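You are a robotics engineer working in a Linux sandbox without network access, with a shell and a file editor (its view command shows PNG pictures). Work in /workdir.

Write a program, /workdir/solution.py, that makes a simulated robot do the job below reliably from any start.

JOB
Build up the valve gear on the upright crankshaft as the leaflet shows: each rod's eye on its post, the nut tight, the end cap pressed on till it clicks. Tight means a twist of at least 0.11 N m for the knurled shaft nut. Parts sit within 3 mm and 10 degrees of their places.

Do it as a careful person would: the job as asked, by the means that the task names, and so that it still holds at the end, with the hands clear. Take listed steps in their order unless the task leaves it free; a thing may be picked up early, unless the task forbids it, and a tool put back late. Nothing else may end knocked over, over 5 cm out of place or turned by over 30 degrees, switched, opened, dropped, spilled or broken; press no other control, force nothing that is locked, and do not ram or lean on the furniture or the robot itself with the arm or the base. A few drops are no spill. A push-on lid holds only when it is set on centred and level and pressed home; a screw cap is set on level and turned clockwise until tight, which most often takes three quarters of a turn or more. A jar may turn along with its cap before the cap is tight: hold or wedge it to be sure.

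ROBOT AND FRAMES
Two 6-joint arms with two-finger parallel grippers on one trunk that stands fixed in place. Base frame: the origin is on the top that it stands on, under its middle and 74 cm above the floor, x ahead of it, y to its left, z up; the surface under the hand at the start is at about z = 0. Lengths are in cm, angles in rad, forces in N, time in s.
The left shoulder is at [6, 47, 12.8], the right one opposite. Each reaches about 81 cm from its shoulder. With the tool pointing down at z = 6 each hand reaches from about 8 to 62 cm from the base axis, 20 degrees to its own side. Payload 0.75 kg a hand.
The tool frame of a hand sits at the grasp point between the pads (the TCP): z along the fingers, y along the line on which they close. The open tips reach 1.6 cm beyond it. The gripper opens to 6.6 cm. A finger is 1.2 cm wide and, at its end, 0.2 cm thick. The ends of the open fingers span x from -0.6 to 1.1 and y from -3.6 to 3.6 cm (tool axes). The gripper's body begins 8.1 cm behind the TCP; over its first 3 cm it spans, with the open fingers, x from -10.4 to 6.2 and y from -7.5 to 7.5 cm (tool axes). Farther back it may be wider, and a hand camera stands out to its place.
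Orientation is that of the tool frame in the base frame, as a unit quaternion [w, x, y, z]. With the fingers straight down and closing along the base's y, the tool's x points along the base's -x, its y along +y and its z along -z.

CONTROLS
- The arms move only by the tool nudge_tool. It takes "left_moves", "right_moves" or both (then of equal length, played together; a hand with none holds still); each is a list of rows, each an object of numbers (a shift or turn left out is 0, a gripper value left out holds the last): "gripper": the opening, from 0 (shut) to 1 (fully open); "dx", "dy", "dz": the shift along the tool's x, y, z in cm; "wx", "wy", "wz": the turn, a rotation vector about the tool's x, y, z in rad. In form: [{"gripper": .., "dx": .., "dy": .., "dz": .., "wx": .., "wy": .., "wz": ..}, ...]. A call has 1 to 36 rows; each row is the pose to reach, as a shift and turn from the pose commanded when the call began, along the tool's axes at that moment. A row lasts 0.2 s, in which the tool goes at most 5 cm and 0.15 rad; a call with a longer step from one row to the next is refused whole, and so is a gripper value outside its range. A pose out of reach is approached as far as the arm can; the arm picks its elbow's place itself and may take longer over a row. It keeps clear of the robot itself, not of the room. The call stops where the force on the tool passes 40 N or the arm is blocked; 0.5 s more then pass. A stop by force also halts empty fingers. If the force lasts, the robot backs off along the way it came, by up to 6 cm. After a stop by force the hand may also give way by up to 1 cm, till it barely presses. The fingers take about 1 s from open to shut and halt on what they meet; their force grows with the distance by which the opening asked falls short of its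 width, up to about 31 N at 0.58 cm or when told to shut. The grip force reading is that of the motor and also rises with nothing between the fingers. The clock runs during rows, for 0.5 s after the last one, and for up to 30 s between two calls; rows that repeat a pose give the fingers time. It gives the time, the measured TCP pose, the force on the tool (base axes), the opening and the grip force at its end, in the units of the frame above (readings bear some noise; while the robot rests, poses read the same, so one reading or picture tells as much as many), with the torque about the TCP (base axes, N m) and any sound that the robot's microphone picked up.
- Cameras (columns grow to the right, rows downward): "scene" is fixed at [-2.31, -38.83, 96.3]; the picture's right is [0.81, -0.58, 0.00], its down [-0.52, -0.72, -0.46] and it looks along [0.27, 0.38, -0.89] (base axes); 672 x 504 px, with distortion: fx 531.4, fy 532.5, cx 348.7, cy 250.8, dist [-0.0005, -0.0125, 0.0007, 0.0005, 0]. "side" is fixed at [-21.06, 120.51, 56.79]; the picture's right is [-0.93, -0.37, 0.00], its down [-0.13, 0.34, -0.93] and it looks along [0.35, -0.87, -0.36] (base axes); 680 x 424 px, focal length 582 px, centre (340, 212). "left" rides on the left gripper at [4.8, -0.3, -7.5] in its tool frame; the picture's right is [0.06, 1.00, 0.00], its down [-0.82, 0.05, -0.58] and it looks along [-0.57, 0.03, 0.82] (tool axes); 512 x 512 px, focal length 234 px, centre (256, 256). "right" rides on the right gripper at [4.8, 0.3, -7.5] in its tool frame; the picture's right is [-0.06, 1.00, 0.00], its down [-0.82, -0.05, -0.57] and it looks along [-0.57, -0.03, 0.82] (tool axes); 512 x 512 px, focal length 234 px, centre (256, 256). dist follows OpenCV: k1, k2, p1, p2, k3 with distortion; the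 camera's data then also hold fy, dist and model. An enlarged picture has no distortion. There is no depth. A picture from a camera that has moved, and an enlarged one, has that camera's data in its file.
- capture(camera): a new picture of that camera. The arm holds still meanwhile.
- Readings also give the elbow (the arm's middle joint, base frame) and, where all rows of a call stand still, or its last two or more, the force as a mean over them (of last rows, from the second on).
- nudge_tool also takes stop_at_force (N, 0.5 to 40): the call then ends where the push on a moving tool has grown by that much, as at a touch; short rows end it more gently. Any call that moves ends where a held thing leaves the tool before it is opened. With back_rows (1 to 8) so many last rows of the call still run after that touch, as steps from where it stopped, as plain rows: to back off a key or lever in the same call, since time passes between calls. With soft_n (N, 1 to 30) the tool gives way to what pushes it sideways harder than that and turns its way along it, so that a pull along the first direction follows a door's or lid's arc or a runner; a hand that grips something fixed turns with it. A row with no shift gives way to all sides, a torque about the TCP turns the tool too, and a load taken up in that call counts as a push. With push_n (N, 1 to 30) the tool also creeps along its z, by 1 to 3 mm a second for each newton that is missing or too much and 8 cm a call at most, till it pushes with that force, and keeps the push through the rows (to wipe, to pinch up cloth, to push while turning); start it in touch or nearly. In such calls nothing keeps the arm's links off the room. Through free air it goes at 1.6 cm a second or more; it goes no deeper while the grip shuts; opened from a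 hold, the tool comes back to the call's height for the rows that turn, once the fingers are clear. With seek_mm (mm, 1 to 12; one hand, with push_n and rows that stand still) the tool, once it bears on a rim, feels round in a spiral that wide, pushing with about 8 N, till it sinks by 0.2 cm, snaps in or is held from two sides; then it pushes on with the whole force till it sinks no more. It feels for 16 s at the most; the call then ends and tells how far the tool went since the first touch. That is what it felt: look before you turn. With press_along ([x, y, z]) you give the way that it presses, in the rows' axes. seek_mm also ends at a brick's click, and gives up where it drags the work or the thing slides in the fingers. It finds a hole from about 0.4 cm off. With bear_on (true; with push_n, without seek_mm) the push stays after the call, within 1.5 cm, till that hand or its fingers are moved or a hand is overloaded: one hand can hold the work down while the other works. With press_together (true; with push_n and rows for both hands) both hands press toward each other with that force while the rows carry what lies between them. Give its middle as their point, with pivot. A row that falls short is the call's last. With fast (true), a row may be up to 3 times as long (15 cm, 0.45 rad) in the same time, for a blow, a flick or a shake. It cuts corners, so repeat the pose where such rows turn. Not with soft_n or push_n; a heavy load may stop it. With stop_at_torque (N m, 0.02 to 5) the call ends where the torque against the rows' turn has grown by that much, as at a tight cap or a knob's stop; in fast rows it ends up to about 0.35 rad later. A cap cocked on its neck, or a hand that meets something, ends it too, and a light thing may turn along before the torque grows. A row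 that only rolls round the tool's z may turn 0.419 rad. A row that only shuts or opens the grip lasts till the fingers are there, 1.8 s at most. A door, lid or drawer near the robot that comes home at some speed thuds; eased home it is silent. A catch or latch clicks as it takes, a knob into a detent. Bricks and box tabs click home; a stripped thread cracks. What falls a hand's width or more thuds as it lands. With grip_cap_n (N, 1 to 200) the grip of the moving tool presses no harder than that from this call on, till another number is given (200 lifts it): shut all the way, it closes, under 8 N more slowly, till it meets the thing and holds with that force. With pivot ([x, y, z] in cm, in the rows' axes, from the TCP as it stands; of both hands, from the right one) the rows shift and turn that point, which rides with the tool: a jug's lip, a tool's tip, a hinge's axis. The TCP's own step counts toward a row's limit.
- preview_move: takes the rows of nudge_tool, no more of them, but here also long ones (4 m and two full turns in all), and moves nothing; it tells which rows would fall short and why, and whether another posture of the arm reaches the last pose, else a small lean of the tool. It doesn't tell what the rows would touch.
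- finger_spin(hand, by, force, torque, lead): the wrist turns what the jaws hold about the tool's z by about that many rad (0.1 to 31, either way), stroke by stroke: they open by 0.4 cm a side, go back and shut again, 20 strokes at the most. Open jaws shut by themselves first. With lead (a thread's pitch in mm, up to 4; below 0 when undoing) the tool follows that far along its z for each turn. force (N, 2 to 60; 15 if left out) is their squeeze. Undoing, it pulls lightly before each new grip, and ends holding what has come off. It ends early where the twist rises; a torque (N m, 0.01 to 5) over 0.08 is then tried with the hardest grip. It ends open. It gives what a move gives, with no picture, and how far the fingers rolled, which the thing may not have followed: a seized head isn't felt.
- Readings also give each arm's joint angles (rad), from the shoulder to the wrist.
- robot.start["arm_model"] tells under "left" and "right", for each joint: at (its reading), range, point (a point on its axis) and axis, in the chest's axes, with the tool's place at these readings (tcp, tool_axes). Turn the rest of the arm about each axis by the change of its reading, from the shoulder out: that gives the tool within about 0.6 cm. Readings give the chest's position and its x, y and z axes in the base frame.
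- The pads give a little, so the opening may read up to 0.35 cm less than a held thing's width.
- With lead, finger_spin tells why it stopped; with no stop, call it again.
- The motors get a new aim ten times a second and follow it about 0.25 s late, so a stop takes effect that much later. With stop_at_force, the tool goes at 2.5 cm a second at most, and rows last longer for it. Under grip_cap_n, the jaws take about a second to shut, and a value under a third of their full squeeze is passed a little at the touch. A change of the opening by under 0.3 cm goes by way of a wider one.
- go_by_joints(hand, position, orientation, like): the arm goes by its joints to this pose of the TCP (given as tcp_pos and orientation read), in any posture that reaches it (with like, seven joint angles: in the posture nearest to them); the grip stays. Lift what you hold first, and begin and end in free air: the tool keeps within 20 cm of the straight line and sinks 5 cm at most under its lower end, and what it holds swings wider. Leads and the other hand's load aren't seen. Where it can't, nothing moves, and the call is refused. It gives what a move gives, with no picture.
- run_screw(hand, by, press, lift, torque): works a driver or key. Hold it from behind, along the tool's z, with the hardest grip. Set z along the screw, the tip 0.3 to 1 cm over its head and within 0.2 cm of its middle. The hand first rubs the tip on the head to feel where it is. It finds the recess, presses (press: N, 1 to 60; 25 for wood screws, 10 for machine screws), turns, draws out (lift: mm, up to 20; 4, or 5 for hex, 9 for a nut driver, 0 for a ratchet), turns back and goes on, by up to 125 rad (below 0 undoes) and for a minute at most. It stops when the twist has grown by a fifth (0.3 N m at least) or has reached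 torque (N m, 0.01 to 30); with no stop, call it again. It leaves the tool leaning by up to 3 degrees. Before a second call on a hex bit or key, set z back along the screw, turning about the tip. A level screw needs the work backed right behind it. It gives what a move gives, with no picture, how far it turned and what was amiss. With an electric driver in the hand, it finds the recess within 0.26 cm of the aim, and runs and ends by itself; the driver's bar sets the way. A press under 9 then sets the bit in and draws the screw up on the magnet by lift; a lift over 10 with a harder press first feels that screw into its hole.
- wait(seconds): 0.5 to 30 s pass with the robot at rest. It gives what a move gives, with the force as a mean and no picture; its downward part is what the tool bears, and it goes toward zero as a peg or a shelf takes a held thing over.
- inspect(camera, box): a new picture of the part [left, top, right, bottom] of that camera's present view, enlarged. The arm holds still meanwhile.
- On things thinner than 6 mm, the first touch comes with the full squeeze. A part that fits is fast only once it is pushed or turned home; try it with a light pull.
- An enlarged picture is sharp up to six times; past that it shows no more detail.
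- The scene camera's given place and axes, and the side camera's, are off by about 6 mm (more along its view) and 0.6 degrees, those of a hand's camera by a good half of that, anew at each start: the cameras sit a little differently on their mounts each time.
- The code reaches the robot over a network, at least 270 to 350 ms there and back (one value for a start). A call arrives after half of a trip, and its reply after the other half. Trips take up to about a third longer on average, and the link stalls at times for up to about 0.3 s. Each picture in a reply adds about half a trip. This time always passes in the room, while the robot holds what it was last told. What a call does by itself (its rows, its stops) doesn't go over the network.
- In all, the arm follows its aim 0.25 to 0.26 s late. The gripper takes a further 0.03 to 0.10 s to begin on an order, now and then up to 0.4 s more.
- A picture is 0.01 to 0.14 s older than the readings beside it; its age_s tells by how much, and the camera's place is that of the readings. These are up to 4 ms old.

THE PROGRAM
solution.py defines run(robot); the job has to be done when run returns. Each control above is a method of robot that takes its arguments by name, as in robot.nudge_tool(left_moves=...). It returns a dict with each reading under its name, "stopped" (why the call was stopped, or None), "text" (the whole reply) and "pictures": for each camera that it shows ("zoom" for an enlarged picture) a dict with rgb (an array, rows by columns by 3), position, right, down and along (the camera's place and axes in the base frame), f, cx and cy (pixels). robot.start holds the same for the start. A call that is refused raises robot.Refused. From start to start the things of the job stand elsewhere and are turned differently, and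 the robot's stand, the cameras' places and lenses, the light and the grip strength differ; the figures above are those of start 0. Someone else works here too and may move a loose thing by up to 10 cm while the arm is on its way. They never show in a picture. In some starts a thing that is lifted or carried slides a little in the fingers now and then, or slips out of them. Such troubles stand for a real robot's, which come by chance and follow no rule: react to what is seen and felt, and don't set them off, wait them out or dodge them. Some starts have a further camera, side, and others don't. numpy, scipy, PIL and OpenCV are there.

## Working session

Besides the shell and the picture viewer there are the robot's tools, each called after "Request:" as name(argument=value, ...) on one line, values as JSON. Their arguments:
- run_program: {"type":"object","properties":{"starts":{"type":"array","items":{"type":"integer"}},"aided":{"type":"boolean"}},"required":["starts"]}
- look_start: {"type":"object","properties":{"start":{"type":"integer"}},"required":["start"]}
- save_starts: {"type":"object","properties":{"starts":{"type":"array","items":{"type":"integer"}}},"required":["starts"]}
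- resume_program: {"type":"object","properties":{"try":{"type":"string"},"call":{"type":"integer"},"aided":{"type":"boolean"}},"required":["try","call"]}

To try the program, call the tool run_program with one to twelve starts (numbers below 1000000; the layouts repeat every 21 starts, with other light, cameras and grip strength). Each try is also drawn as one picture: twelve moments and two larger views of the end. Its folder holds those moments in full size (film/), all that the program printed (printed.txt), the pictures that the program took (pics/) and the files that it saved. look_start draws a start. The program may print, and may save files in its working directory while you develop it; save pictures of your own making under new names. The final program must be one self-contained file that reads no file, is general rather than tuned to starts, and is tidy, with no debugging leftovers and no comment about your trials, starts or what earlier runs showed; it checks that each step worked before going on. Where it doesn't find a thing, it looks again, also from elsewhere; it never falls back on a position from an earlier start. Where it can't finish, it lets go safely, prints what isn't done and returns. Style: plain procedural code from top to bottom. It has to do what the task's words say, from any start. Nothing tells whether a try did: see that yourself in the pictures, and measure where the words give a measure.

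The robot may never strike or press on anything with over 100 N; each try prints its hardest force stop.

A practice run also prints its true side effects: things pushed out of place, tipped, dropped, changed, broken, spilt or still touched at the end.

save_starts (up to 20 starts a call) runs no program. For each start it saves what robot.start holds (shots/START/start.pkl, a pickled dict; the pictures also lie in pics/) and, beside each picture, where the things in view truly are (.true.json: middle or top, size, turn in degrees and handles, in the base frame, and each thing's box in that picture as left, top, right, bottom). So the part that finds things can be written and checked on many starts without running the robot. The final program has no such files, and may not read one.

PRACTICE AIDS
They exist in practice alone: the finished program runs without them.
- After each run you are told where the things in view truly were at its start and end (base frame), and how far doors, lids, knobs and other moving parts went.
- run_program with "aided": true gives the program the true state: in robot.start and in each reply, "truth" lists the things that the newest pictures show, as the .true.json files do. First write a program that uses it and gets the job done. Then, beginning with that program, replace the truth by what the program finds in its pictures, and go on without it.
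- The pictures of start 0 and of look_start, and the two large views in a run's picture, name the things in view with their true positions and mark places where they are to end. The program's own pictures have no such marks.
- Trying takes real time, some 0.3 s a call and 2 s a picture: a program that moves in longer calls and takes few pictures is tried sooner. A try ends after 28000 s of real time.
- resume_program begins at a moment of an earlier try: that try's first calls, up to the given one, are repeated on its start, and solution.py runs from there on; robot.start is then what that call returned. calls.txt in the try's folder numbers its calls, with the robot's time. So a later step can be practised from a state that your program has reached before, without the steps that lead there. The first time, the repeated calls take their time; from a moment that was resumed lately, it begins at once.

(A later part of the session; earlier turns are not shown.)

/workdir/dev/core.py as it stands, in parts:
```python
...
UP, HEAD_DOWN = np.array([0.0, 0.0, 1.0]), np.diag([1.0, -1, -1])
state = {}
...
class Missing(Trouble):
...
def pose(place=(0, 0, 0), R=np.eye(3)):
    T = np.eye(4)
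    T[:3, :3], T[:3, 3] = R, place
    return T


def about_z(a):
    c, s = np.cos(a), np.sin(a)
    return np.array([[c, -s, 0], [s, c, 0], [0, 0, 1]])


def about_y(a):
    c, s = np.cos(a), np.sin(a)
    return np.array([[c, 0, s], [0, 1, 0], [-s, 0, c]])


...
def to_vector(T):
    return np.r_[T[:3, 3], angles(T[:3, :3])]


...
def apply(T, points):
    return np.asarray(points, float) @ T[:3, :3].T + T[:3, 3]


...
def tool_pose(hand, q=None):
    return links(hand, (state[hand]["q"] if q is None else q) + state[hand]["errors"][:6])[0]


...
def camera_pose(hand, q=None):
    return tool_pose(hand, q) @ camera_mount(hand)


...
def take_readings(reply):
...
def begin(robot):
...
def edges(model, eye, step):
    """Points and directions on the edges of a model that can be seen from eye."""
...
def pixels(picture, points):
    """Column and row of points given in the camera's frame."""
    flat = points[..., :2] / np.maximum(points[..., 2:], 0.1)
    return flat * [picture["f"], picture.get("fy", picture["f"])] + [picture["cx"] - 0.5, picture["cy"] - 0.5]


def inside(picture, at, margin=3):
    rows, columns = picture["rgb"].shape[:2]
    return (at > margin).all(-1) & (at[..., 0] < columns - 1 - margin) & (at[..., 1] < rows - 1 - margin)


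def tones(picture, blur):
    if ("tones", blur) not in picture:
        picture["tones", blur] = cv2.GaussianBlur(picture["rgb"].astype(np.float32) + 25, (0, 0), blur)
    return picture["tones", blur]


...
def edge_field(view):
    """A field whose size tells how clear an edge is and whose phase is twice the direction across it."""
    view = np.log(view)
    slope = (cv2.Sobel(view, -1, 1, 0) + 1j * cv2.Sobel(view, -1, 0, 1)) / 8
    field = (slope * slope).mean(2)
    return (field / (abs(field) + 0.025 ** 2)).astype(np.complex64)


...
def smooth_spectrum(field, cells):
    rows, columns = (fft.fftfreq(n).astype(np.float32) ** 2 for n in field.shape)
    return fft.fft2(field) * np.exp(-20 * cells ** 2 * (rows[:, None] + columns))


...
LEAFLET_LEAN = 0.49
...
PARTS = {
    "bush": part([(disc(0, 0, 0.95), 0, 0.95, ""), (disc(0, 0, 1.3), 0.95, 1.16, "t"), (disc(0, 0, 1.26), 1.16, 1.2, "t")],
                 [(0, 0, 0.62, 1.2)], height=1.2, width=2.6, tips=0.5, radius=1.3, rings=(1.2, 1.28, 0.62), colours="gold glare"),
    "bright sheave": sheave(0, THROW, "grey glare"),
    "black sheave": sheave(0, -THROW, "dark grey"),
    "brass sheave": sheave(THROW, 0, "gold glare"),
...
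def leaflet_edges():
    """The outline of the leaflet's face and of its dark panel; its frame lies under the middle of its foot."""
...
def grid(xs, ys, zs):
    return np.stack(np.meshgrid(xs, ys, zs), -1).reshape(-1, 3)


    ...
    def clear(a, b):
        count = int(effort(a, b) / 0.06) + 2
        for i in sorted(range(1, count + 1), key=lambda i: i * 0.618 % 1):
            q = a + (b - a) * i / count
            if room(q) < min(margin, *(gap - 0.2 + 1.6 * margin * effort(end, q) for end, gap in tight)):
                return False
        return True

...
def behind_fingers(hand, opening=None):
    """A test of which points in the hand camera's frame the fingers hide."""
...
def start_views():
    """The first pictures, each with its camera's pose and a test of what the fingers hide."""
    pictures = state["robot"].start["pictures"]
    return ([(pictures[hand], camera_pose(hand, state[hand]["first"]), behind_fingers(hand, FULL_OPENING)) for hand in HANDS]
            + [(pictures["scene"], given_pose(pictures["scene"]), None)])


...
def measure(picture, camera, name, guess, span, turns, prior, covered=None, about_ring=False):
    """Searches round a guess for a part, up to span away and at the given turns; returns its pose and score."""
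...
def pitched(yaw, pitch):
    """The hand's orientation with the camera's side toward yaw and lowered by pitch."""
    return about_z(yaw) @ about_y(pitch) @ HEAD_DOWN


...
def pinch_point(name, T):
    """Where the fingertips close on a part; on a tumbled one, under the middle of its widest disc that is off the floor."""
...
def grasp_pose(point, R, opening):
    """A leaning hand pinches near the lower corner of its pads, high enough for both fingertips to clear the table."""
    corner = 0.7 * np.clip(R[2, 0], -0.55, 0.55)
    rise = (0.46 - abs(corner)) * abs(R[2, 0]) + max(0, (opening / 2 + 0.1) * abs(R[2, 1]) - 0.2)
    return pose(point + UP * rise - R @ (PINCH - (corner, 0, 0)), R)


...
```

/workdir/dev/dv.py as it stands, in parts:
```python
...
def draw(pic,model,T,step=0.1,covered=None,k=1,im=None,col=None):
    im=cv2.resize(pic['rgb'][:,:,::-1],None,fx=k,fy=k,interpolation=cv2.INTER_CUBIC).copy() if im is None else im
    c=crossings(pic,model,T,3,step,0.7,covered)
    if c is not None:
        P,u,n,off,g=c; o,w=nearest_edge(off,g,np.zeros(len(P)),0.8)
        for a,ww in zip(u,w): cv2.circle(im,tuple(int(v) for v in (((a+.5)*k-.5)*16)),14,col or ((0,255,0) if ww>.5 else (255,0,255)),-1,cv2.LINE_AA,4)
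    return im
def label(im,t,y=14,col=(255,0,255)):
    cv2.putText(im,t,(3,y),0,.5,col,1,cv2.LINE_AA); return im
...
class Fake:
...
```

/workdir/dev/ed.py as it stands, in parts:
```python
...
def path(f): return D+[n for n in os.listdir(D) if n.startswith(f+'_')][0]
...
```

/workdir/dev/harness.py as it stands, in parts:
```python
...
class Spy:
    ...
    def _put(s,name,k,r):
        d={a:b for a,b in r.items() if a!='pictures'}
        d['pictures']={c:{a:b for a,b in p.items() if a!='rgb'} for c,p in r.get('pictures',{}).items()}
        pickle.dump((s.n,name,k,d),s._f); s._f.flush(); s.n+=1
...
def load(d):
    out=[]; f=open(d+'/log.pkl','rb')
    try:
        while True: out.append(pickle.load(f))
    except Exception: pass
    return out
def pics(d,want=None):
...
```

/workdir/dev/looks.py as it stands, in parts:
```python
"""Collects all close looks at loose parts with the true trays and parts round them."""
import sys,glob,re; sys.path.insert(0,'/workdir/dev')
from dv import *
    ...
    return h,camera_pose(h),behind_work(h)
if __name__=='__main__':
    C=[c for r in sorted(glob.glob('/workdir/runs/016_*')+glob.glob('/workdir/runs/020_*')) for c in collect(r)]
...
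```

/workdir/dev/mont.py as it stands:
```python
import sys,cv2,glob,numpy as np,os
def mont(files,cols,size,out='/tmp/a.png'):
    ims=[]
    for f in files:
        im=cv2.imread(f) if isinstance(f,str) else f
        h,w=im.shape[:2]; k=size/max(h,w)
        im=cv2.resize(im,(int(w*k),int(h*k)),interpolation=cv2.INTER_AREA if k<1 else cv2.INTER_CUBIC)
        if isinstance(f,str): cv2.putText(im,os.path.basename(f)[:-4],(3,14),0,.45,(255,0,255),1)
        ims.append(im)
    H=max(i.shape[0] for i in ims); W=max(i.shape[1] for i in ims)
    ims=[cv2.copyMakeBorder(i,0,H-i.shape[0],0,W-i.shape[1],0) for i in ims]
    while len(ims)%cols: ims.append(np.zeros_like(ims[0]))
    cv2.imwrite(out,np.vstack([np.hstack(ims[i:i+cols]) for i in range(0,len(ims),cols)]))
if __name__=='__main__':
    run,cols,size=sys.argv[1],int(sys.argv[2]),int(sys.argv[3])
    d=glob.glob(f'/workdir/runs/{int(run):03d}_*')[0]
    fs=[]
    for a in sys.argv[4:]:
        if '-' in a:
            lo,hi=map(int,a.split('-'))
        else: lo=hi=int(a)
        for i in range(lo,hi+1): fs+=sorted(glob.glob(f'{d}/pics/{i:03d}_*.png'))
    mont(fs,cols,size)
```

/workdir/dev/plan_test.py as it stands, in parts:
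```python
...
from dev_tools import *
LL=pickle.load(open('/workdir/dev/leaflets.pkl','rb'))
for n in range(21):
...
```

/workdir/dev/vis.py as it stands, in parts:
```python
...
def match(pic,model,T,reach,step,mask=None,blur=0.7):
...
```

View /workdir/runs/027_start47/pics/000_scene.png

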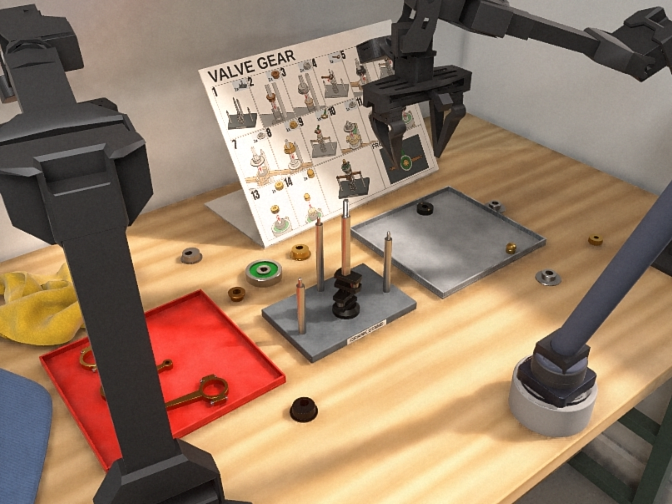

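```bash
cd /workdir; cat > /tmp/lf2.py <<'E'
import sys; sys.path.insert(0,'/workdir/dev')
from dv import *
import harness,glob,os,core
L=pickle.load(open('/workdir/dev/leaflets.pkl','rb'))
def starts():
    seen=set()
    for d in sorted(glob.glob('/workdir/runs/*/state_step0.pkl'),reverse=True):
        run=os.path.dirname(d); n=int(run.split('start')[1])
        if n in seen or not os.path.exists(run+'/pics/000_scene.png'): continue
        seen.add(n)
        r=harness.load(run)[0][3]
        for c,p in r['pictures'].items(): p['rgb']=cv2.imread(f'{run}/pics/000_{c}.png')[:,:,::-1].copy()
        yield n,r,pickle.load(open(d,'rb'))[0]
def maps():
    points, ways = edges(leaflet_edges(), np.array([-20, 0, 30]), 1.3)
    lean=about_y(LEAFLET_LEAN)
    face=grid([0],np.arange(-19,20,3.8),np.arange(3,28,3.5))@lean.T+[0.3,0,0.3]
    panel=grid([0],np.arange(-18.5,-9,2.8),[2,4.5,7])@lean.T+[0.3,0,0.3]
    places = grid(np.arange(38, 66, 0.7), np.arange(-45, 45, 0.7), [0]); out=[]
    views=[]
    for picture,camera,covered in start_views():
        f=edge_field(tones(picture,0.7))
        g=f.copy()
        if covered:
            r,c=np.nonzero(abs(g)>0.05); ray=np.c_[(c-picture['cx'])/picture['f'],(r-picture['cy'])/picture['f'],np.ones(len(r))]*40
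            g[r,c]*=~covered(ray)
        views.append((picture,inv(camera),fft.ifft2(smooth_spectrum(f,2.0)),fft.ifft2(smooth_spectrum(g,2.0)),cv2.GaussianBlur(abs(g),(0,0),5),np.log(tones(picture,2).mean(2))))
    for yaw in np.radians(np.arange(-10,11,2)):
        S=[]
        for picture,back,f,g,e,b in views:
            at, ahead = (pixels(picture, apply(back, places[:, None] + p @ about_z(yaw).T)) for p in (points, points + 0.1 * ways))
            use, along = inside(picture, at), (ahead - at) @ [1, 1j]
            columns, rows = np.rint(at * use[..., None]).astype(int).transpose(2, 0, 1)
            k=np.conj(along) ** 2 / (abs(along) ** 2 + 1e-9) * use
            s=[-(f[rows,columns]*k).real.mean(1),-(g[rows,columns]*k).real.mean(1)]
            at=pixels(picture, apply(back, places[:, None] + face @ about_z(yaw).T)); use=inside(picture,at)
            columns, rows = np.rint(at * use[..., None]).astype(int).transpose(2, 0, 1)
            s.append((e[rows,columns]*use).mean(1))
            S.append(s)
        out.append(S)
    return places,np.array(out,np.float32)
if __name__=='__main__':
    k=int(sys.argv[1]); R={}
    for i,(n,r,s) in enumerate(starts()):
        if i%2!=k: continue
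        begin(Fake(r)); places,M=maps(); R[n]=M
    pickle.dump((places,R),open(f'/tmp/lf_{k}.pkl','wb'))
E
export OMP_NUM_THREADS=1 OPENBLAS_NUM_THREADS=1; time (python3 /tmp/lf2.py 0 & python3 /tmp/lf2.py 1; wait)
cat > /tmp/lf3.py <<'E'
import pickle,numpy as np
L=pickle.load(open('/workdir/dev/leaflets.pkl','rb')); R={}
for k in (0,1): places,r=pickle.load(open(f'/tmp/lf_{k}.pkl','rb')); R.update(r)
print(len(R))
for name,w,v in [('old',(1,0,0),(1,1,1)),('mask',(0,1,0),(1,1,1)),('mask+.2',(0,1,.2),(1,1,1)),('mask+.4',(0,1,.4),(1,1,1)),('mask+.8',(0,1,.8),(1,1,1)),('mask+.4 scene2',(0,1,.4),(1,1,2)),('mask+.8 scene2',(0,1,.8),(1,1,2)),('scene',(0,1,.4),(0,0,1))]:
    m=[];err=[]
    for n,M in R.items():
        S=np.einsum('yvkp,v,k->yp',M,np.array(v,float),np.array(w,float)).max(0); d=np.linalg.norm(places[:,:2]-L[n%21][:2,3],axis=1)
        m.append((S[d<4].max()-S[d>8].max())/sum(v)*3); err.append(d[S.argmax()])
    print(name,np.sort(m)[:6].round(2),np.median(m).round(2),'err',np.sort(err)[-6:].round(1))
E
python3 /tmp/lf3.py
```

```text
55
old [-0.01  0.03  0.03  0.06  0.07  0.08] 0.21 err [ 3.1  3.1  3.5  3.8  4.7 39.9]
mask [-0.08  0.01  0.03  0.07  0.08  0.09] 0.17 err [ 3.1  3.5  3.8  4.5  4.7 32.3]
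mask+.2 [-0.06 -0.05  0.05  0.08  0.09  0.09] 0.18 err [ 3.8  4.3  4.5  4.7 28.9 32.3]
mask+.4 [-0.13 -0.05  0.    0.07  0.09  0.09] 0.2 err [ 3.8  4.3  4.5  4.7 28.9 32.3]
mask+.8 [-0.3  -0.13 -0.1   0.02  0.04  0.06] 0.19 err [ 4.3  4.5  4.7 28.9 32.1 38.9]
mask+.4 scene2 [-0.19 -0.15 -0.01  0.02  0.04  0.08] 0.25 err [ 4.3  4.7  4.9 26.1 28.9 32.3]
mask+.8 scene2 [-0.37 -0.18 -0.15 -0.13  0.    0.  ] 0.26 err [ 4.5  4.7 18.9 26.1 28.9 38.9]
scene [-0.43 -0.36 -0.17 -0.13 -0.12 -0.11] 0.42 err [28.2 29.5 32.3 35.5 39.3 41.1]
real	2m57.822s
user	5m39.301s
sys	0m10.674s
```

```bash
cd /workdir; cp -r dev/src dev/src_027; cat > /tmp/h2.py <<'E'
import sys; sys.path.insert(0,'/workdir/dev')
from dv import *
import harness,re,glob
# held looks with a large change: does a second pass help?
for run in sorted(glob.glob('/workdir/runs/02[47]_start*')):
    L=open(run+'/out.txt').read().splitlines(); todo=[]
    for l in L:
        m=re.match(r'\[(\d+)\] held (.*?) (\d\.\d+) \[(.*?)\]',l)
        if m:
            v=np.array(m[4].split(),float)
            if norm(v[:3])>0.4 or norm(v[3:5])>0.12 or (float(m[3])<0.75 and m[2] not in('nut',)): todo.append((int(m[1]),m[2],float(m[3]),v))
    for t in todo: print(run[14:],t)
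E
python3 /tmp/h2.py; cat dev/dev_tools.py | head -80
```

```text
024_start218 (203, 'bronze rod', 0.61, array([-0.269, -0.01 ,  0.02 ,  0.023,  0.056,  0.006]))
024_start219 (880, 'cap', 0.57, array([-0.602,  0.023,  0.69 ,  0.064,  0.075,  0.007]))
024_start220 (326, 'bronze rod', 0.51, array([ 0.13 , -0.251,  0.157,  0.022, -0.053,  0.044]))
024_start221 (216, 'bright sheave', 0.81, array([ 0.278,  0.679, -0.212, -0.14 , -0.037,  2.462]))
024_start221 (236, 'bright sheave', 0.79, array([ 0.009, -0.002, -0.47 , -0.007, -0.005, -0.036]))
024_start221 (345, 'bronze rod', 0.83, array([-0.449, -0.016, -0.159,  0.003, -0.056,  0.004]))
024_start221 (366, 'collar', 0.26, array([ 0.283, -0.649, -0.164, -0.025, -0.034, -0.   ]))
024_start222 (244, 'bright sheave', 0.8, array([-0.078,  0.194, -0.357, -0.007,  0.009,  0.065]))
024_start222 (269, 'bronze rod', 0.63, array([-0.42 ,  0.041, -0.017, -0.013, -0.017, -0.009]))
024_start222 (513, 'bronze rod', 0.72, array([-0.652,  0.072, -0.272,  0.043, -0.082, -0.004]))
024_start222 (742, 'green rod', 0.39, array([-0.629,  0.227,  0.266,  0.011,  0.022, -0.054]))
024_start28 (79, 'bush', 0.81, array([ 0.023,  0.254,  0.668,  0.035,  0.032, -0.   ]))
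024_start305 (105, 'bright sheave', 0.76, array([-0.03 ,  0.001, -0.505, -0.015,  0.038, -0.005]))
024_start305 (254, 'black sheave', 0.83, array([-0.005,  0.061, -0.078,  0.215, -0.041,  0.021]))
024_start305 (404, 'green rod', 0.59, array([-0.401, -0.018, -0.112, -0.008,  0.046, -0.004]))
024_start305 (407, 'green rod', 0.63, array([ 0.01 , -0.102, -0.048, -0.094, -0.009,  0.005]))
024_start307 (431, 'green rod', 0.74, array([ 0.058,  0.002,  0.065,  0.003, -0.023,  0.004]))
027_start49 (122, 'bronze rod', 0.63, array([-0.423, -0.072, -0.013, -0.054, -0.023,  0.004]))
027_start49 (125, 'bronze rod', 0.69, array([-0.202,  0.096, -0.052,  0.022, -0.055, -0.012]))
027_start50 (96, 'bright sheave', 0.72, array([ 0.22 ,  0.126, -0.561, -0.006,  0.006,  0.257]))
027_start50 (106, 'bright sheave', 0.32, array([-0.219,  0.318, -0.042,  0.057,  0.073,  0.358]))
027_start50 (118, 'bright sheave', 0.45, array([-0.224,  0.323, -0.162, -0.159,  0.015, -0.095]))
027_start50 (139, 'bright sheave', 0.58, array([ 0.063, -0.158,  0.199, -0.269,  0.072,  0.096]))
027_start50 (141, 'bright sheave', 0.53, array([-0.004,  0.053,  0.102,  0.03 ,  0.003,  0.787]))
027_start50 (229, 'bronze rod', 0.6, array([-0.524, -0.089, -0.064, -0.088,  0.013,  0.002]))
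027_start50 (232, 'bronze rod', 0.73, array([ 0.077,  0.104, -0.114,  0.074, -0.06 , -0.005]))
027_start51 (146, 'bronze rod', 0.58, array([-0.577, -0.011, -0.194,  0.026, -0.009,  0.008]))
027_start53 (176, 'bronze rod', 0.65, array([-0.468, -0.051, -0.049, -0.073,  0.022, -0.002]))
027_start53 (455, 'flywheel', 0.52, array([ 0.186,  0.185, -0.317, -0.053,  0.069, -2.468]))
027_start53 (457, 'flywheel', 0.53, array([ 0.18 ,  0.179, -0.326, -0.045,  0.069, -2.485]))
027_start54 (130, 'bronze rod', 0.72, array([-0.357,  0.008, -0.011, -0.006, -0.039, -0.001]))
027_start54 (193, 'bronze rod', 0.68, array([-0.475, -0.035, -0.041,  0.021,  0.041,  0.01 ]))
027_start54 (283, 'green rod', 0.56, array([-0.603, -0.015,  0.075, -0.003, -0.026,  0.004]))
027_start54 (305, 'green rod', 0.64, array([-0.457,  0.007, -0.143,  0.026,  0.013,  0.008]))
"""Development only: notes, overlays, checkpoints."""
import core, pickle, os, numpy as np, cv2, harness
from core import *
import dv
def note(kind,name,picture,T,score,extra='',model=None,covered=None):
    n=state['robot'].n-1
    print(kind,name,'%.2f'%score,extra)
    os.makedirs('notes',exist_ok=True)
    cv2.imwrite(f'notes/{n:04d}_{kind}.jpg',dv.label(dv.draw(picture,model or PARTS[name],T,0.08 if model is None else 0.15,covered),f'{n} {kind} {name} {score:.2f}'))
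core.note=note
def save(tag,**more):
    d={k:v for k,v in state.items() if k not in('robot','reply')}
    pickle.dump((d,more),open(f'state_{tag}.pkl','wb')); print('CHECKPOINT',tag,'call',state['robot'].n-1,'t',state['reply']['time'])
def restore(robot,path):
    d,more=pickle.load(open(path,'rb')); state.clear(); state.update(d); state['robot']=robot; take_readings(robot.start); return more
TRUE={'bush':'bush','bright sheave':'bright','black sheave':'black ecc','brass sheave':'brass','bronze rod':'strap','green rod':'green','collar':'collar','flywheel':'flywheel','coupling':'coupling','nut':'nut','cap':'end cap'}
def true_pose(name,t):
    m=PARTS[name]; c=np.array([*t['centre'][:2],t['foot_top_z'][0]]); yaw=np.radians(t['yaw']+(0 if m['length'] else 90))
    mid=np.r_[(m['length']-1.15)/2,0,0] if m['length'] else np.r_[m['centre'],0]
    return upright(*c,yaw)@pose(-mid)
def truth(name=None):
    ts=state['reply'].get('truth') or []
    return [(t['name'][:12],t['centre'],t.get('yaw'),t.get('tilt')) for t in ts if name is None or TRUE[name] in t['name']]
def note_survey(hand,view,target,items):
    p,cam,cov=view; n=state['robot'].n-1; os.makedirs('notes',exist_ok=True); im=p['rgb'][:,:,::-1].copy()
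    for it in items:
        im=dv.draw(p,TUMBLED[it['name']] if tilt(it['pose'])>0 and it['name'] in TUMBLED else PARTS[it['name']],inv(cam)@it['pose'],0.25,cov,im=im); u=pixels(p,apply(inv(cam),middle(it['name'],it['pose'])))
        cv2.putText(im,'%s %.2f'%(it['name'],it['score']),(int(u[0])-40,int(u[1])-22),0,.5,(255,0,255),1,cv2.LINE_AA)
    cv2.imwrite(f'notes/{n:04d}_survey.jpg',dv.label(im,f'{n} {hand} {target[:2].round()}'))
    with open('surveys.pkl','ab') as f: pickle.dump(dict(n=n,hand=hand,pic={k:a for k,a in p.items() if isinstance(k,str)},cam=cam,target=target,q=state[hand]['q'],width=state[hand]['width'],built=state['built'],truth=state['robot'].latest.get('truth')),f)
core.note_survey=note_survey
core.save=save
def kind(t):
    for n,k in TRUE.items():
        if k in t['name'] and 'size' in t and t['size'][0]<11 and 'tray' not in t['name']: return n
def where(name):
    if 'truth' not in state['robot'].start: return ''
    return [(t['centre'],t.get('yaw'),t.get('tilt')) for c in ('scene',) for t in state['robot'].capture(camera=c)['truth'] if kind(t)==name]
core.where=where
def resume(robot,path):
    restore(robot,path)
    def ready(): pass
    try:
        for index in range(state['built'],len(STEPS)):
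            save('step%d'%index); do_step(index); state['built']+=1; print('DONE',index,STEPS[index][0])
    except Trouble as e:
        print('Not done',e); let_go()
    for h in HANDS: park(h)
def dispatch(robot):
    import experiments
    start=int(os.getcwd().rsplit('start',1)[1])
    experiments.PLAN.get(start,core.run)(robot)
```

```bash
cd /workdir; cat > /tmp/h3.py <<'E'
import sys; sys.path.insert(0,'/workdir/dev')
from dv import *
import harness,re,glob
cases=[('027_start50',96,'bright sheave'),('027_start50',229,'bronze rod'),('027_start49',122,'bronze rod'),('027_start51',146,'bronze rod'),('027_start53',176,'bronze rod'),('027_start54',283,'green rod'),('027_start54',305,'green rod'),('024_start222',742,'green rod'),('024_start218',203,'bronze rod'),('027_start53',455,'flywheel'),('024_start219',880,'cap'),('024_start221',366,'collar')]
ims=[]
for run,n,name in cases:
    run='/workdir/runs/'+run
    d,_=pickle.load(open(run+'/state_step0.pkl','rb')); state.clear(); state.update(d)
    p=harness.pics(run,[n])[0]; take_readings(p['read']); hand=p['cam']
    best=[]
    for yaw in (0,np.pi) if PARTS[name]['length'] else (0,):
        held=inv(grasp_pose(pinch_point(name,np.eye(4)),pitched(yaw,0),0))
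        if PARTS[name]['length'] and held[0,0]<0: continue
        guess=tool_pose(hand)@held; cam=camera_pose(hand); cov=behind_fingers(hand)
        turns = np.radians(np.arange(-20, 21, 4) if PARTS[name]["length"] else np.arange(0, 360, 10))
        T=guess; out=[]
        for i in range(3):
            T,s=measure(p,cam,name,T,0.8,turns,(0.3,0.3,0.3,0.1,0.1,0.1),cov); out.append((round(float(s),2),to_vector(inv(guess)@T).round(2)))
            if i in(0,2): ims.append(label(draw(p,PARTS[name],inv(cam)@T,0.08,cov),f'{n} {i} {s:.2f}'))
        print(run[14:],n,name,*out)
cv2.imwrite('/tmp/a.png',np.vstack([np.hstack([cv2.resize(i,(330,330)) for i in ims[k:k+6]]) for k in range(0,24,6)]))
E
python3 /tmp/h3.py
```

```text
027_start50 96 bright sheave (0.43, array([ 0.24,  0.32,  0.01,  0.12, -0.01, -0.54])) (0.8, array([-0.09,  0.1 , -0.56, -0.01,  0.01, -0.68])) (0.8, array([-0.09,  0.1 , -0.56, -0.01,  0.01, -0.68]))
027_start50 229 bronze rod (0.6, array([-0.52, -0.09, -0.06, -0.09,  0.01,  0.  ])) (0.58, array([-0.52, -0.08, -0.07, -0.08,  0.02,  0.  ])) (0.58, array([-0.53, -0.08, -0.07, -0.07,  0.02,  0.  ]))
027_start49 122 bronze rod (0.63, array([-0.42, -0.07, -0.01, -0.05, -0.02,  0.  ])) (0.61, array([-0.42, -0.09, -0.03, -0.09, -0.02,  0.  ])) (0.83, array([-0.38, -0.03, -0.25,  0.  , -0.06,  0.01]))
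027_start51 146 bronze rod (0.58, array([-0.58, -0.01, -0.19,  0.03, -0.01,  0.01])) (0.83, array([-0.47,  0.01, -0.36,  0.  , -0.08,  0.  ])) (0.84, array([-0.47,  0.01, -0.36,  0.  , -0.08,  0.  ]))
027_start53 176 bronze rod (0.65, array([-0.47, -0.05, -0.05, -0.07,  0.02, -0.  ])) (0.64, array([-0.47, -0.06, -0.06, -0.05,  0.03,  0.  ])) (0.63, array([-0.48, -0.04, -0.08,  0.  ,  0.03,  0.  ]))
027_start54 283 green rod (0.44, array([ 0.62, -0.24, -0.04, -0.1 , -0.01,  0.04])) (0.4, array([ 0.6 , -0.32, -0.22, -0.09, -0.03,  0.12])) (0.46, array([ 0.82,  0.01, -0.04,  0.01, -0.11, -0.03]))
027_start54 305 green rod (0.64, array([-0.46,  0.01, -0.14,  0.03,  0.01,  0.01])) (0.64, array([-0.46,  0.01, -0.14,  0.02,  0.01,  0.01])) (0.65, array([-0.46,  0.01, -0.14,  0.03,  0.01,  0.01]))
024_start222 742 green rod (0.33, array([ 0.07,  0.22,  0.07, -0.03, -0.13, -0.02])) (0.33, array([ 0.11,  0.3 ,  0.02,  0.09, -0.16, -0.01])) (0.35, array([-0.48,  0.26, -0.18,  0.04, -0.2 , -0.02]))
024_start218 203 bronze rod (0.61, array([-0.27, -0.01,  0.02,  0.02,  0.06,  0.01])) (0.59, array([-0.27, -0.01,  0.03, -0.  ,  0.05,  0.  ])) (0.61, array([-0.27, -0.01,  0.02,  0.02,  0.06,  0.01]))
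027_start53 455 flywheel (0.54, array([ 0.28,  0.  , -0.28,  0.04, -0.05,  1.42])) (0.85, array([ 0.05,  0.  , -0.57, -0.  ,  0.01, -0.7 ])) (0.85, array([ 0.05,  0.  , -0.57, -0.  ,  0.01, -0.7 ]))
024_start219 880 cap (0.55, array([ 0.58, -0.06,  0.58, -0.01,  0.  ,  0.  ])) (0.55, array([ 0.61, -0.14,  0.66, -0.07,  0.  , -0.  ])) (0.59, array([ 0.5 , -0.09,  0.63, -0.03,  0.11, -0.  ]))
024_start221 366 collar (0.28, array([ 0.73,  0.38, -0.67,  0.11, -0.07,  0.  ])) (0.45, array([1.15, 0.  , 0.21, 0.09, 0.15, 0.02])) (0.47, array([ 1.15, -0.03,  0.29,  0.06,  0.15,  0.02]))
```

View /tmp/a.png

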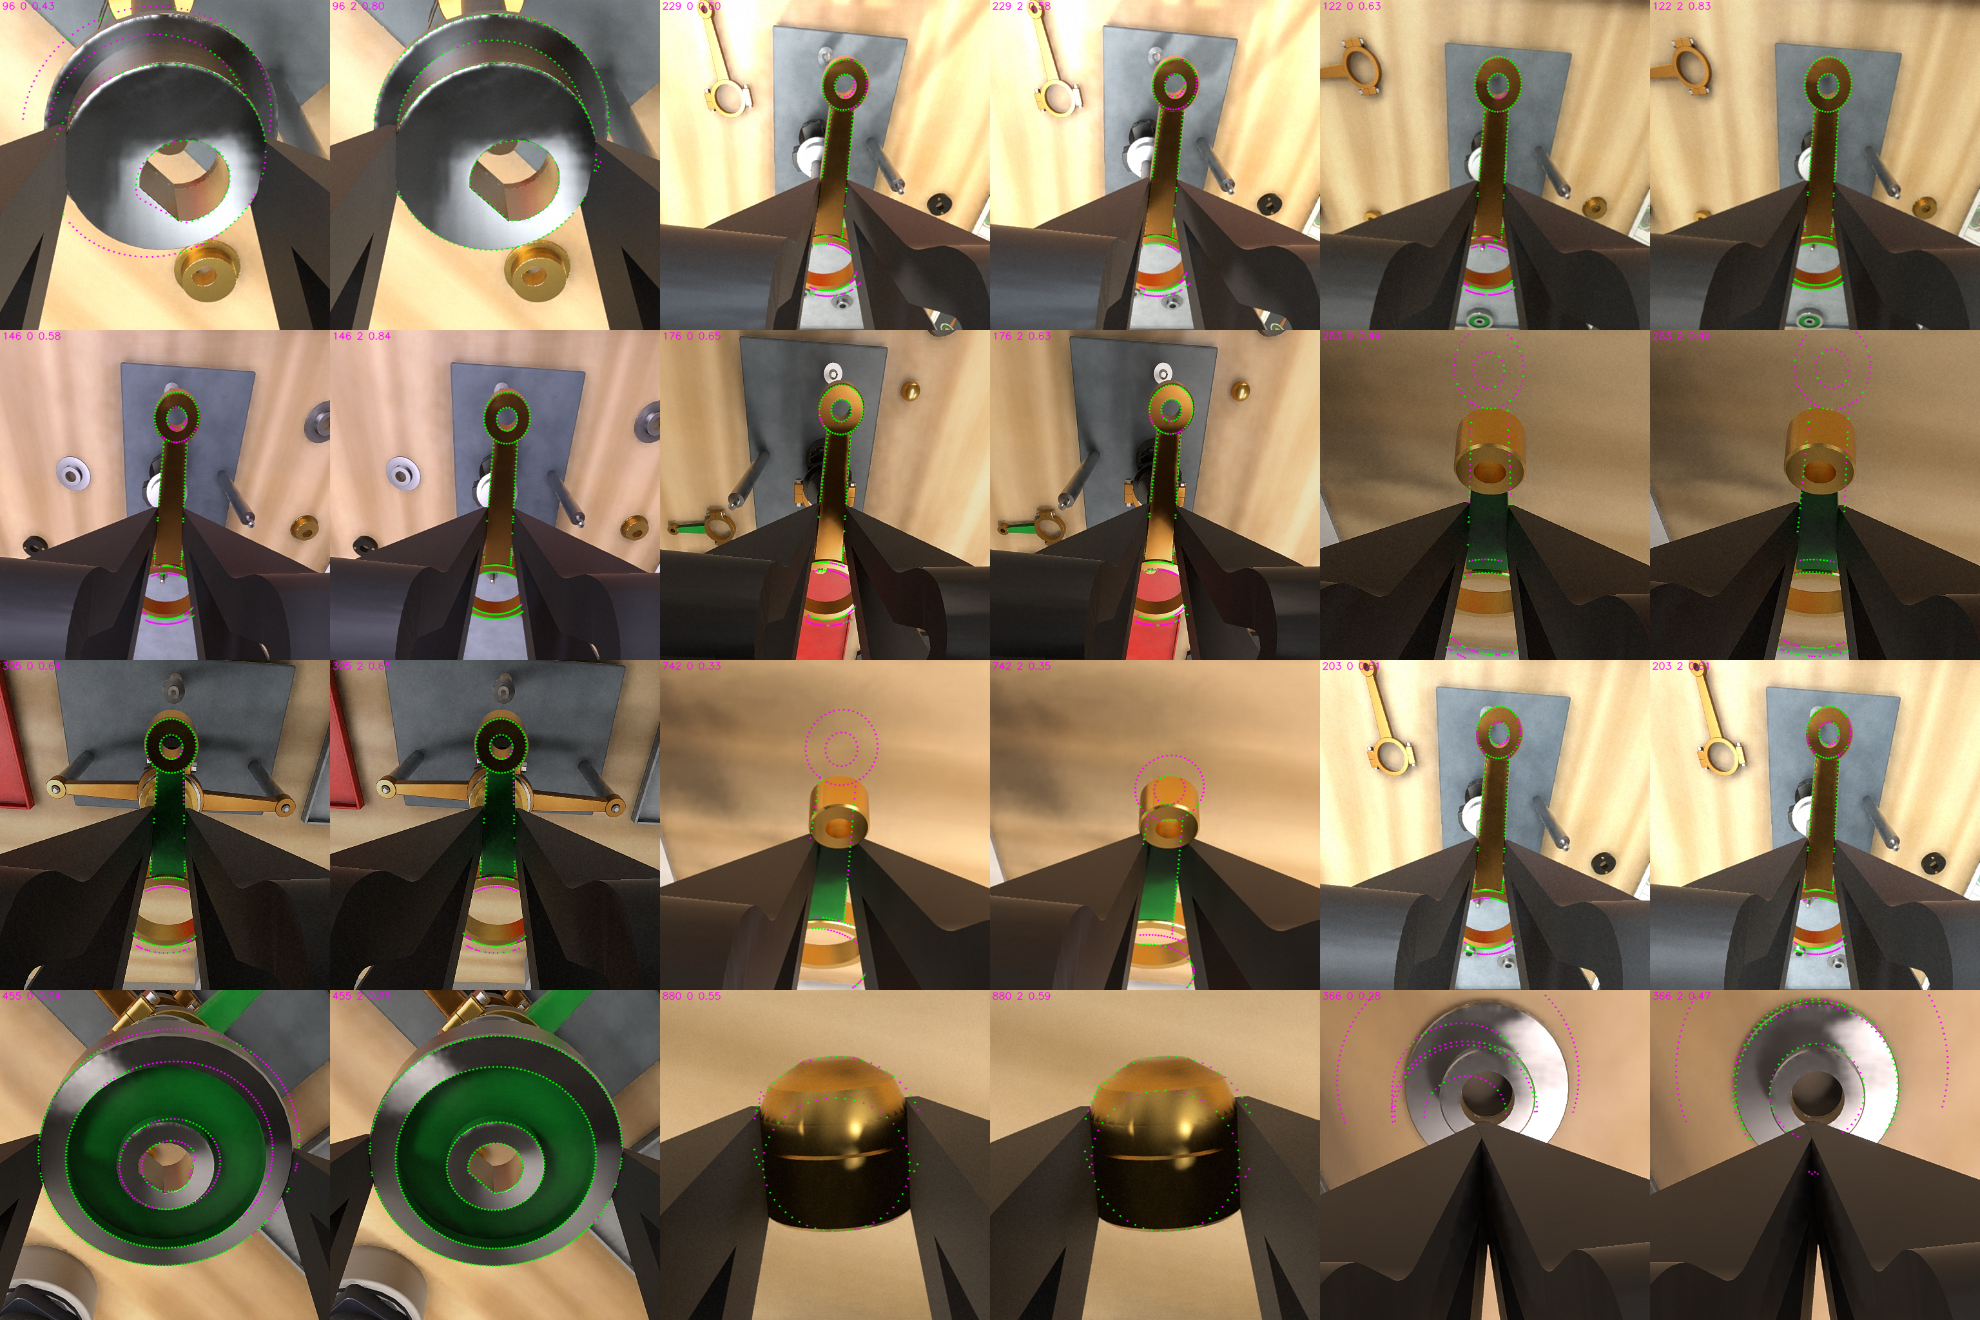

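```bash
cd /workdir; cat > /tmp/h3.py <<'E'
import sys; sys.path.insert(0,'/workdir/dev')
from dv import *
import harness,re,glob
cases=[('027_start50',96,'bright sheave'),('027_start50',229,'bronze rod'),('027_start50',232,'bronze rod'),('027_start49',122,'bronze rod'),('027_start49',125,'bronze rod'),('027_start51',146,'bronze rod'),('027_start53',176,'bronze rod'),('027_start54',305,'green rod'),('027_start54',130,'bronze rod'),('027_start54',193,'bronze rod'),('024_start218',203,'bronze rod'),('024_start222',269,'bronze rod'),('024_start222',513,'bronze rod'),('024_start305',404,'green rod'),('024_start305',407,'green rod'),('027_start53',455,'flywheel'),('024_start305',105,'bright sheave'),('024_start220',326,'bronze rod')]
for run,n,name in cases:
    run='/workdir/runs/'+run
    d,_=pickle.load(open(run+'/state_step0.pkl','rb')); state.clear(); state.update(d)
    p=harness.pics(run,[n])[0]; take_readings(p['read']); hand=p['cam']
    for yaw in (0,np.pi) if PARTS[name]['length'] else (0,):
        held=inv(grasp_pose(pinch_point(name,np.eye(4)),pitched(yaw,0),0))
        if PARTS[name]['length'] and held[0,0]<0: continue
        guess=tool_pose(hand)@held; cam=camera_pose(hand); cov=behind_fingers(hand)
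        turns = np.radians(np.arange(-20, 21, 4) if PARTS[name]["length"] else np.arange(0, 360, 10))
        out=[]; t=time.time()
        for sink,slope in ((0,0),(0.3,0),(0.6,0),(0.25,-0.08),(0.5,-0.08),(0.5,-0.16)):
            T,s=measure(p,cam,name,guess@pose(-UP*sink,about_y(slope)),0.8,turns,(0.3,0.3,0.3,0.1,0.1,0.1),cov); out.append((round(float(s),2),to_vector(inv(guess)@T).round(2)))
        print(run[14:],n,name,[o[0] for o in out],max(out,key=lambda o:o[0])[1],'%.2f'%(time.time()-t))
E
python3 /tmp/h3.py
```

```text
027_start50 96 bright sheave [0.43, 0.8, 0.8, 0.8, 0.8, 0.8] [-0.09  0.1  -0.56 -0.    0.01 -0.69] 0.63
027_start50 229 bronze rod [0.6, 0.81, 0.82, 0.81, 0.82, 0.71] [-0.42  0.02 -0.2   0.01 -0.06  0.  ] 0.25
027_start50 232 bronze rod [0.69, 0.76, 0.77, 0.77, 0.71, 0.7] [-0.43  0.03 -0.19  0.01 -0.06  0.  ] 0.26
027_start49 122 bronze rod [0.63, 0.84, 0.83, 0.84, 0.84, 0.72] [-0.38 -0.03 -0.25  0.01 -0.07  0.01] 0.26
027_start49 125 bronze rod [0.65, 0.66, 0.75, 0.76, 0.76, 0.76] [-0.62 -0.03 -0.59  0.01 -0.11  0.01] 0.26
027_start51 146 bronze rod [0.58, 0.84, 0.83, 0.83, 0.83, 0.84] [-0.47  0.01 -0.36  0.   -0.08  0.  ] 0.25
027_start53 176 bronze rod [0.65, 0.84, 0.85, 0.84, 0.67, 0.7] [-0.37 -0.01 -0.26  0.   -0.05  0.  ] 0.27
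027_start54 305 green rod [0.64, 0.81, 0.8, 0.81, 0.8, 0.65] [-0.31 -0.02 -0.27 -0.   -0.07  0.01] 0.54
027_start54 130 bronze rod [0.72, 0.85, 0.85, 0.85, 0.85, 0.75] [-0.31  0.   -0.28  0.   -0.08  0.  ] 0.66
027_start54 193 bronze rod [0.68, 0.85, 0.72, 0.85, 0.73, 0.71] [-0.41 -0.02 -0.25  0.01 -0.04  0.01] 0.56
024_start218 203 bronze rod [0.61, 0.84, 0.84, 0.85, 0.69, 0.76] [-0.2  -0.01 -0.21  0.01 -0.05  0.01] 0.65
024_start222 269 bronze rod [0.63, 0.82, 0.81, 0.82, 0.82, 0.65] [-0.36  0.03 -0.23  0.01 -0.08 -0.  ] 0.66
024_start222 513 bronze rod [0.72, 0.81, 0.82, 0.81, 0.82, 0.82] [-0.63  0.02 -0.31 -0.   -0.1  -0.  ] 0.65
024_start305 404 green rod [0.59, 0.77, 0.77, 0.77, 0.6, 0.51] [-0.26 -0.01 -0.26  0.01 -0.04 -0.  ] 0.69
024_start305 407 green rod [0.62, 0.72, 0.72, 0.73, 0.62, 0.64] [-0.24 -0.   -0.23  0.01 -0.05 -0.  ] 0.71
027_start53 455 flywheel [0.54, 0.85, 0.85, 0.85, 0.85, 0.51] [ 0.05  0.   -0.57 -0.    0.01 -0.69] 0.61
024_start305 105 bright sheave [0.76, 0.76, 0.76, 0.76, 0.76, 0.76] [ 0.17  0.76 -0.51 -0.06 -0.01  2.76] 1.16
024_start220 326 bronze rod [0.51, 0.49, 0.54, 0.54, 0.51, 0.48] [-0.66 -0.17 -0.84  0.06 -0.05  0.05] 0.65
```

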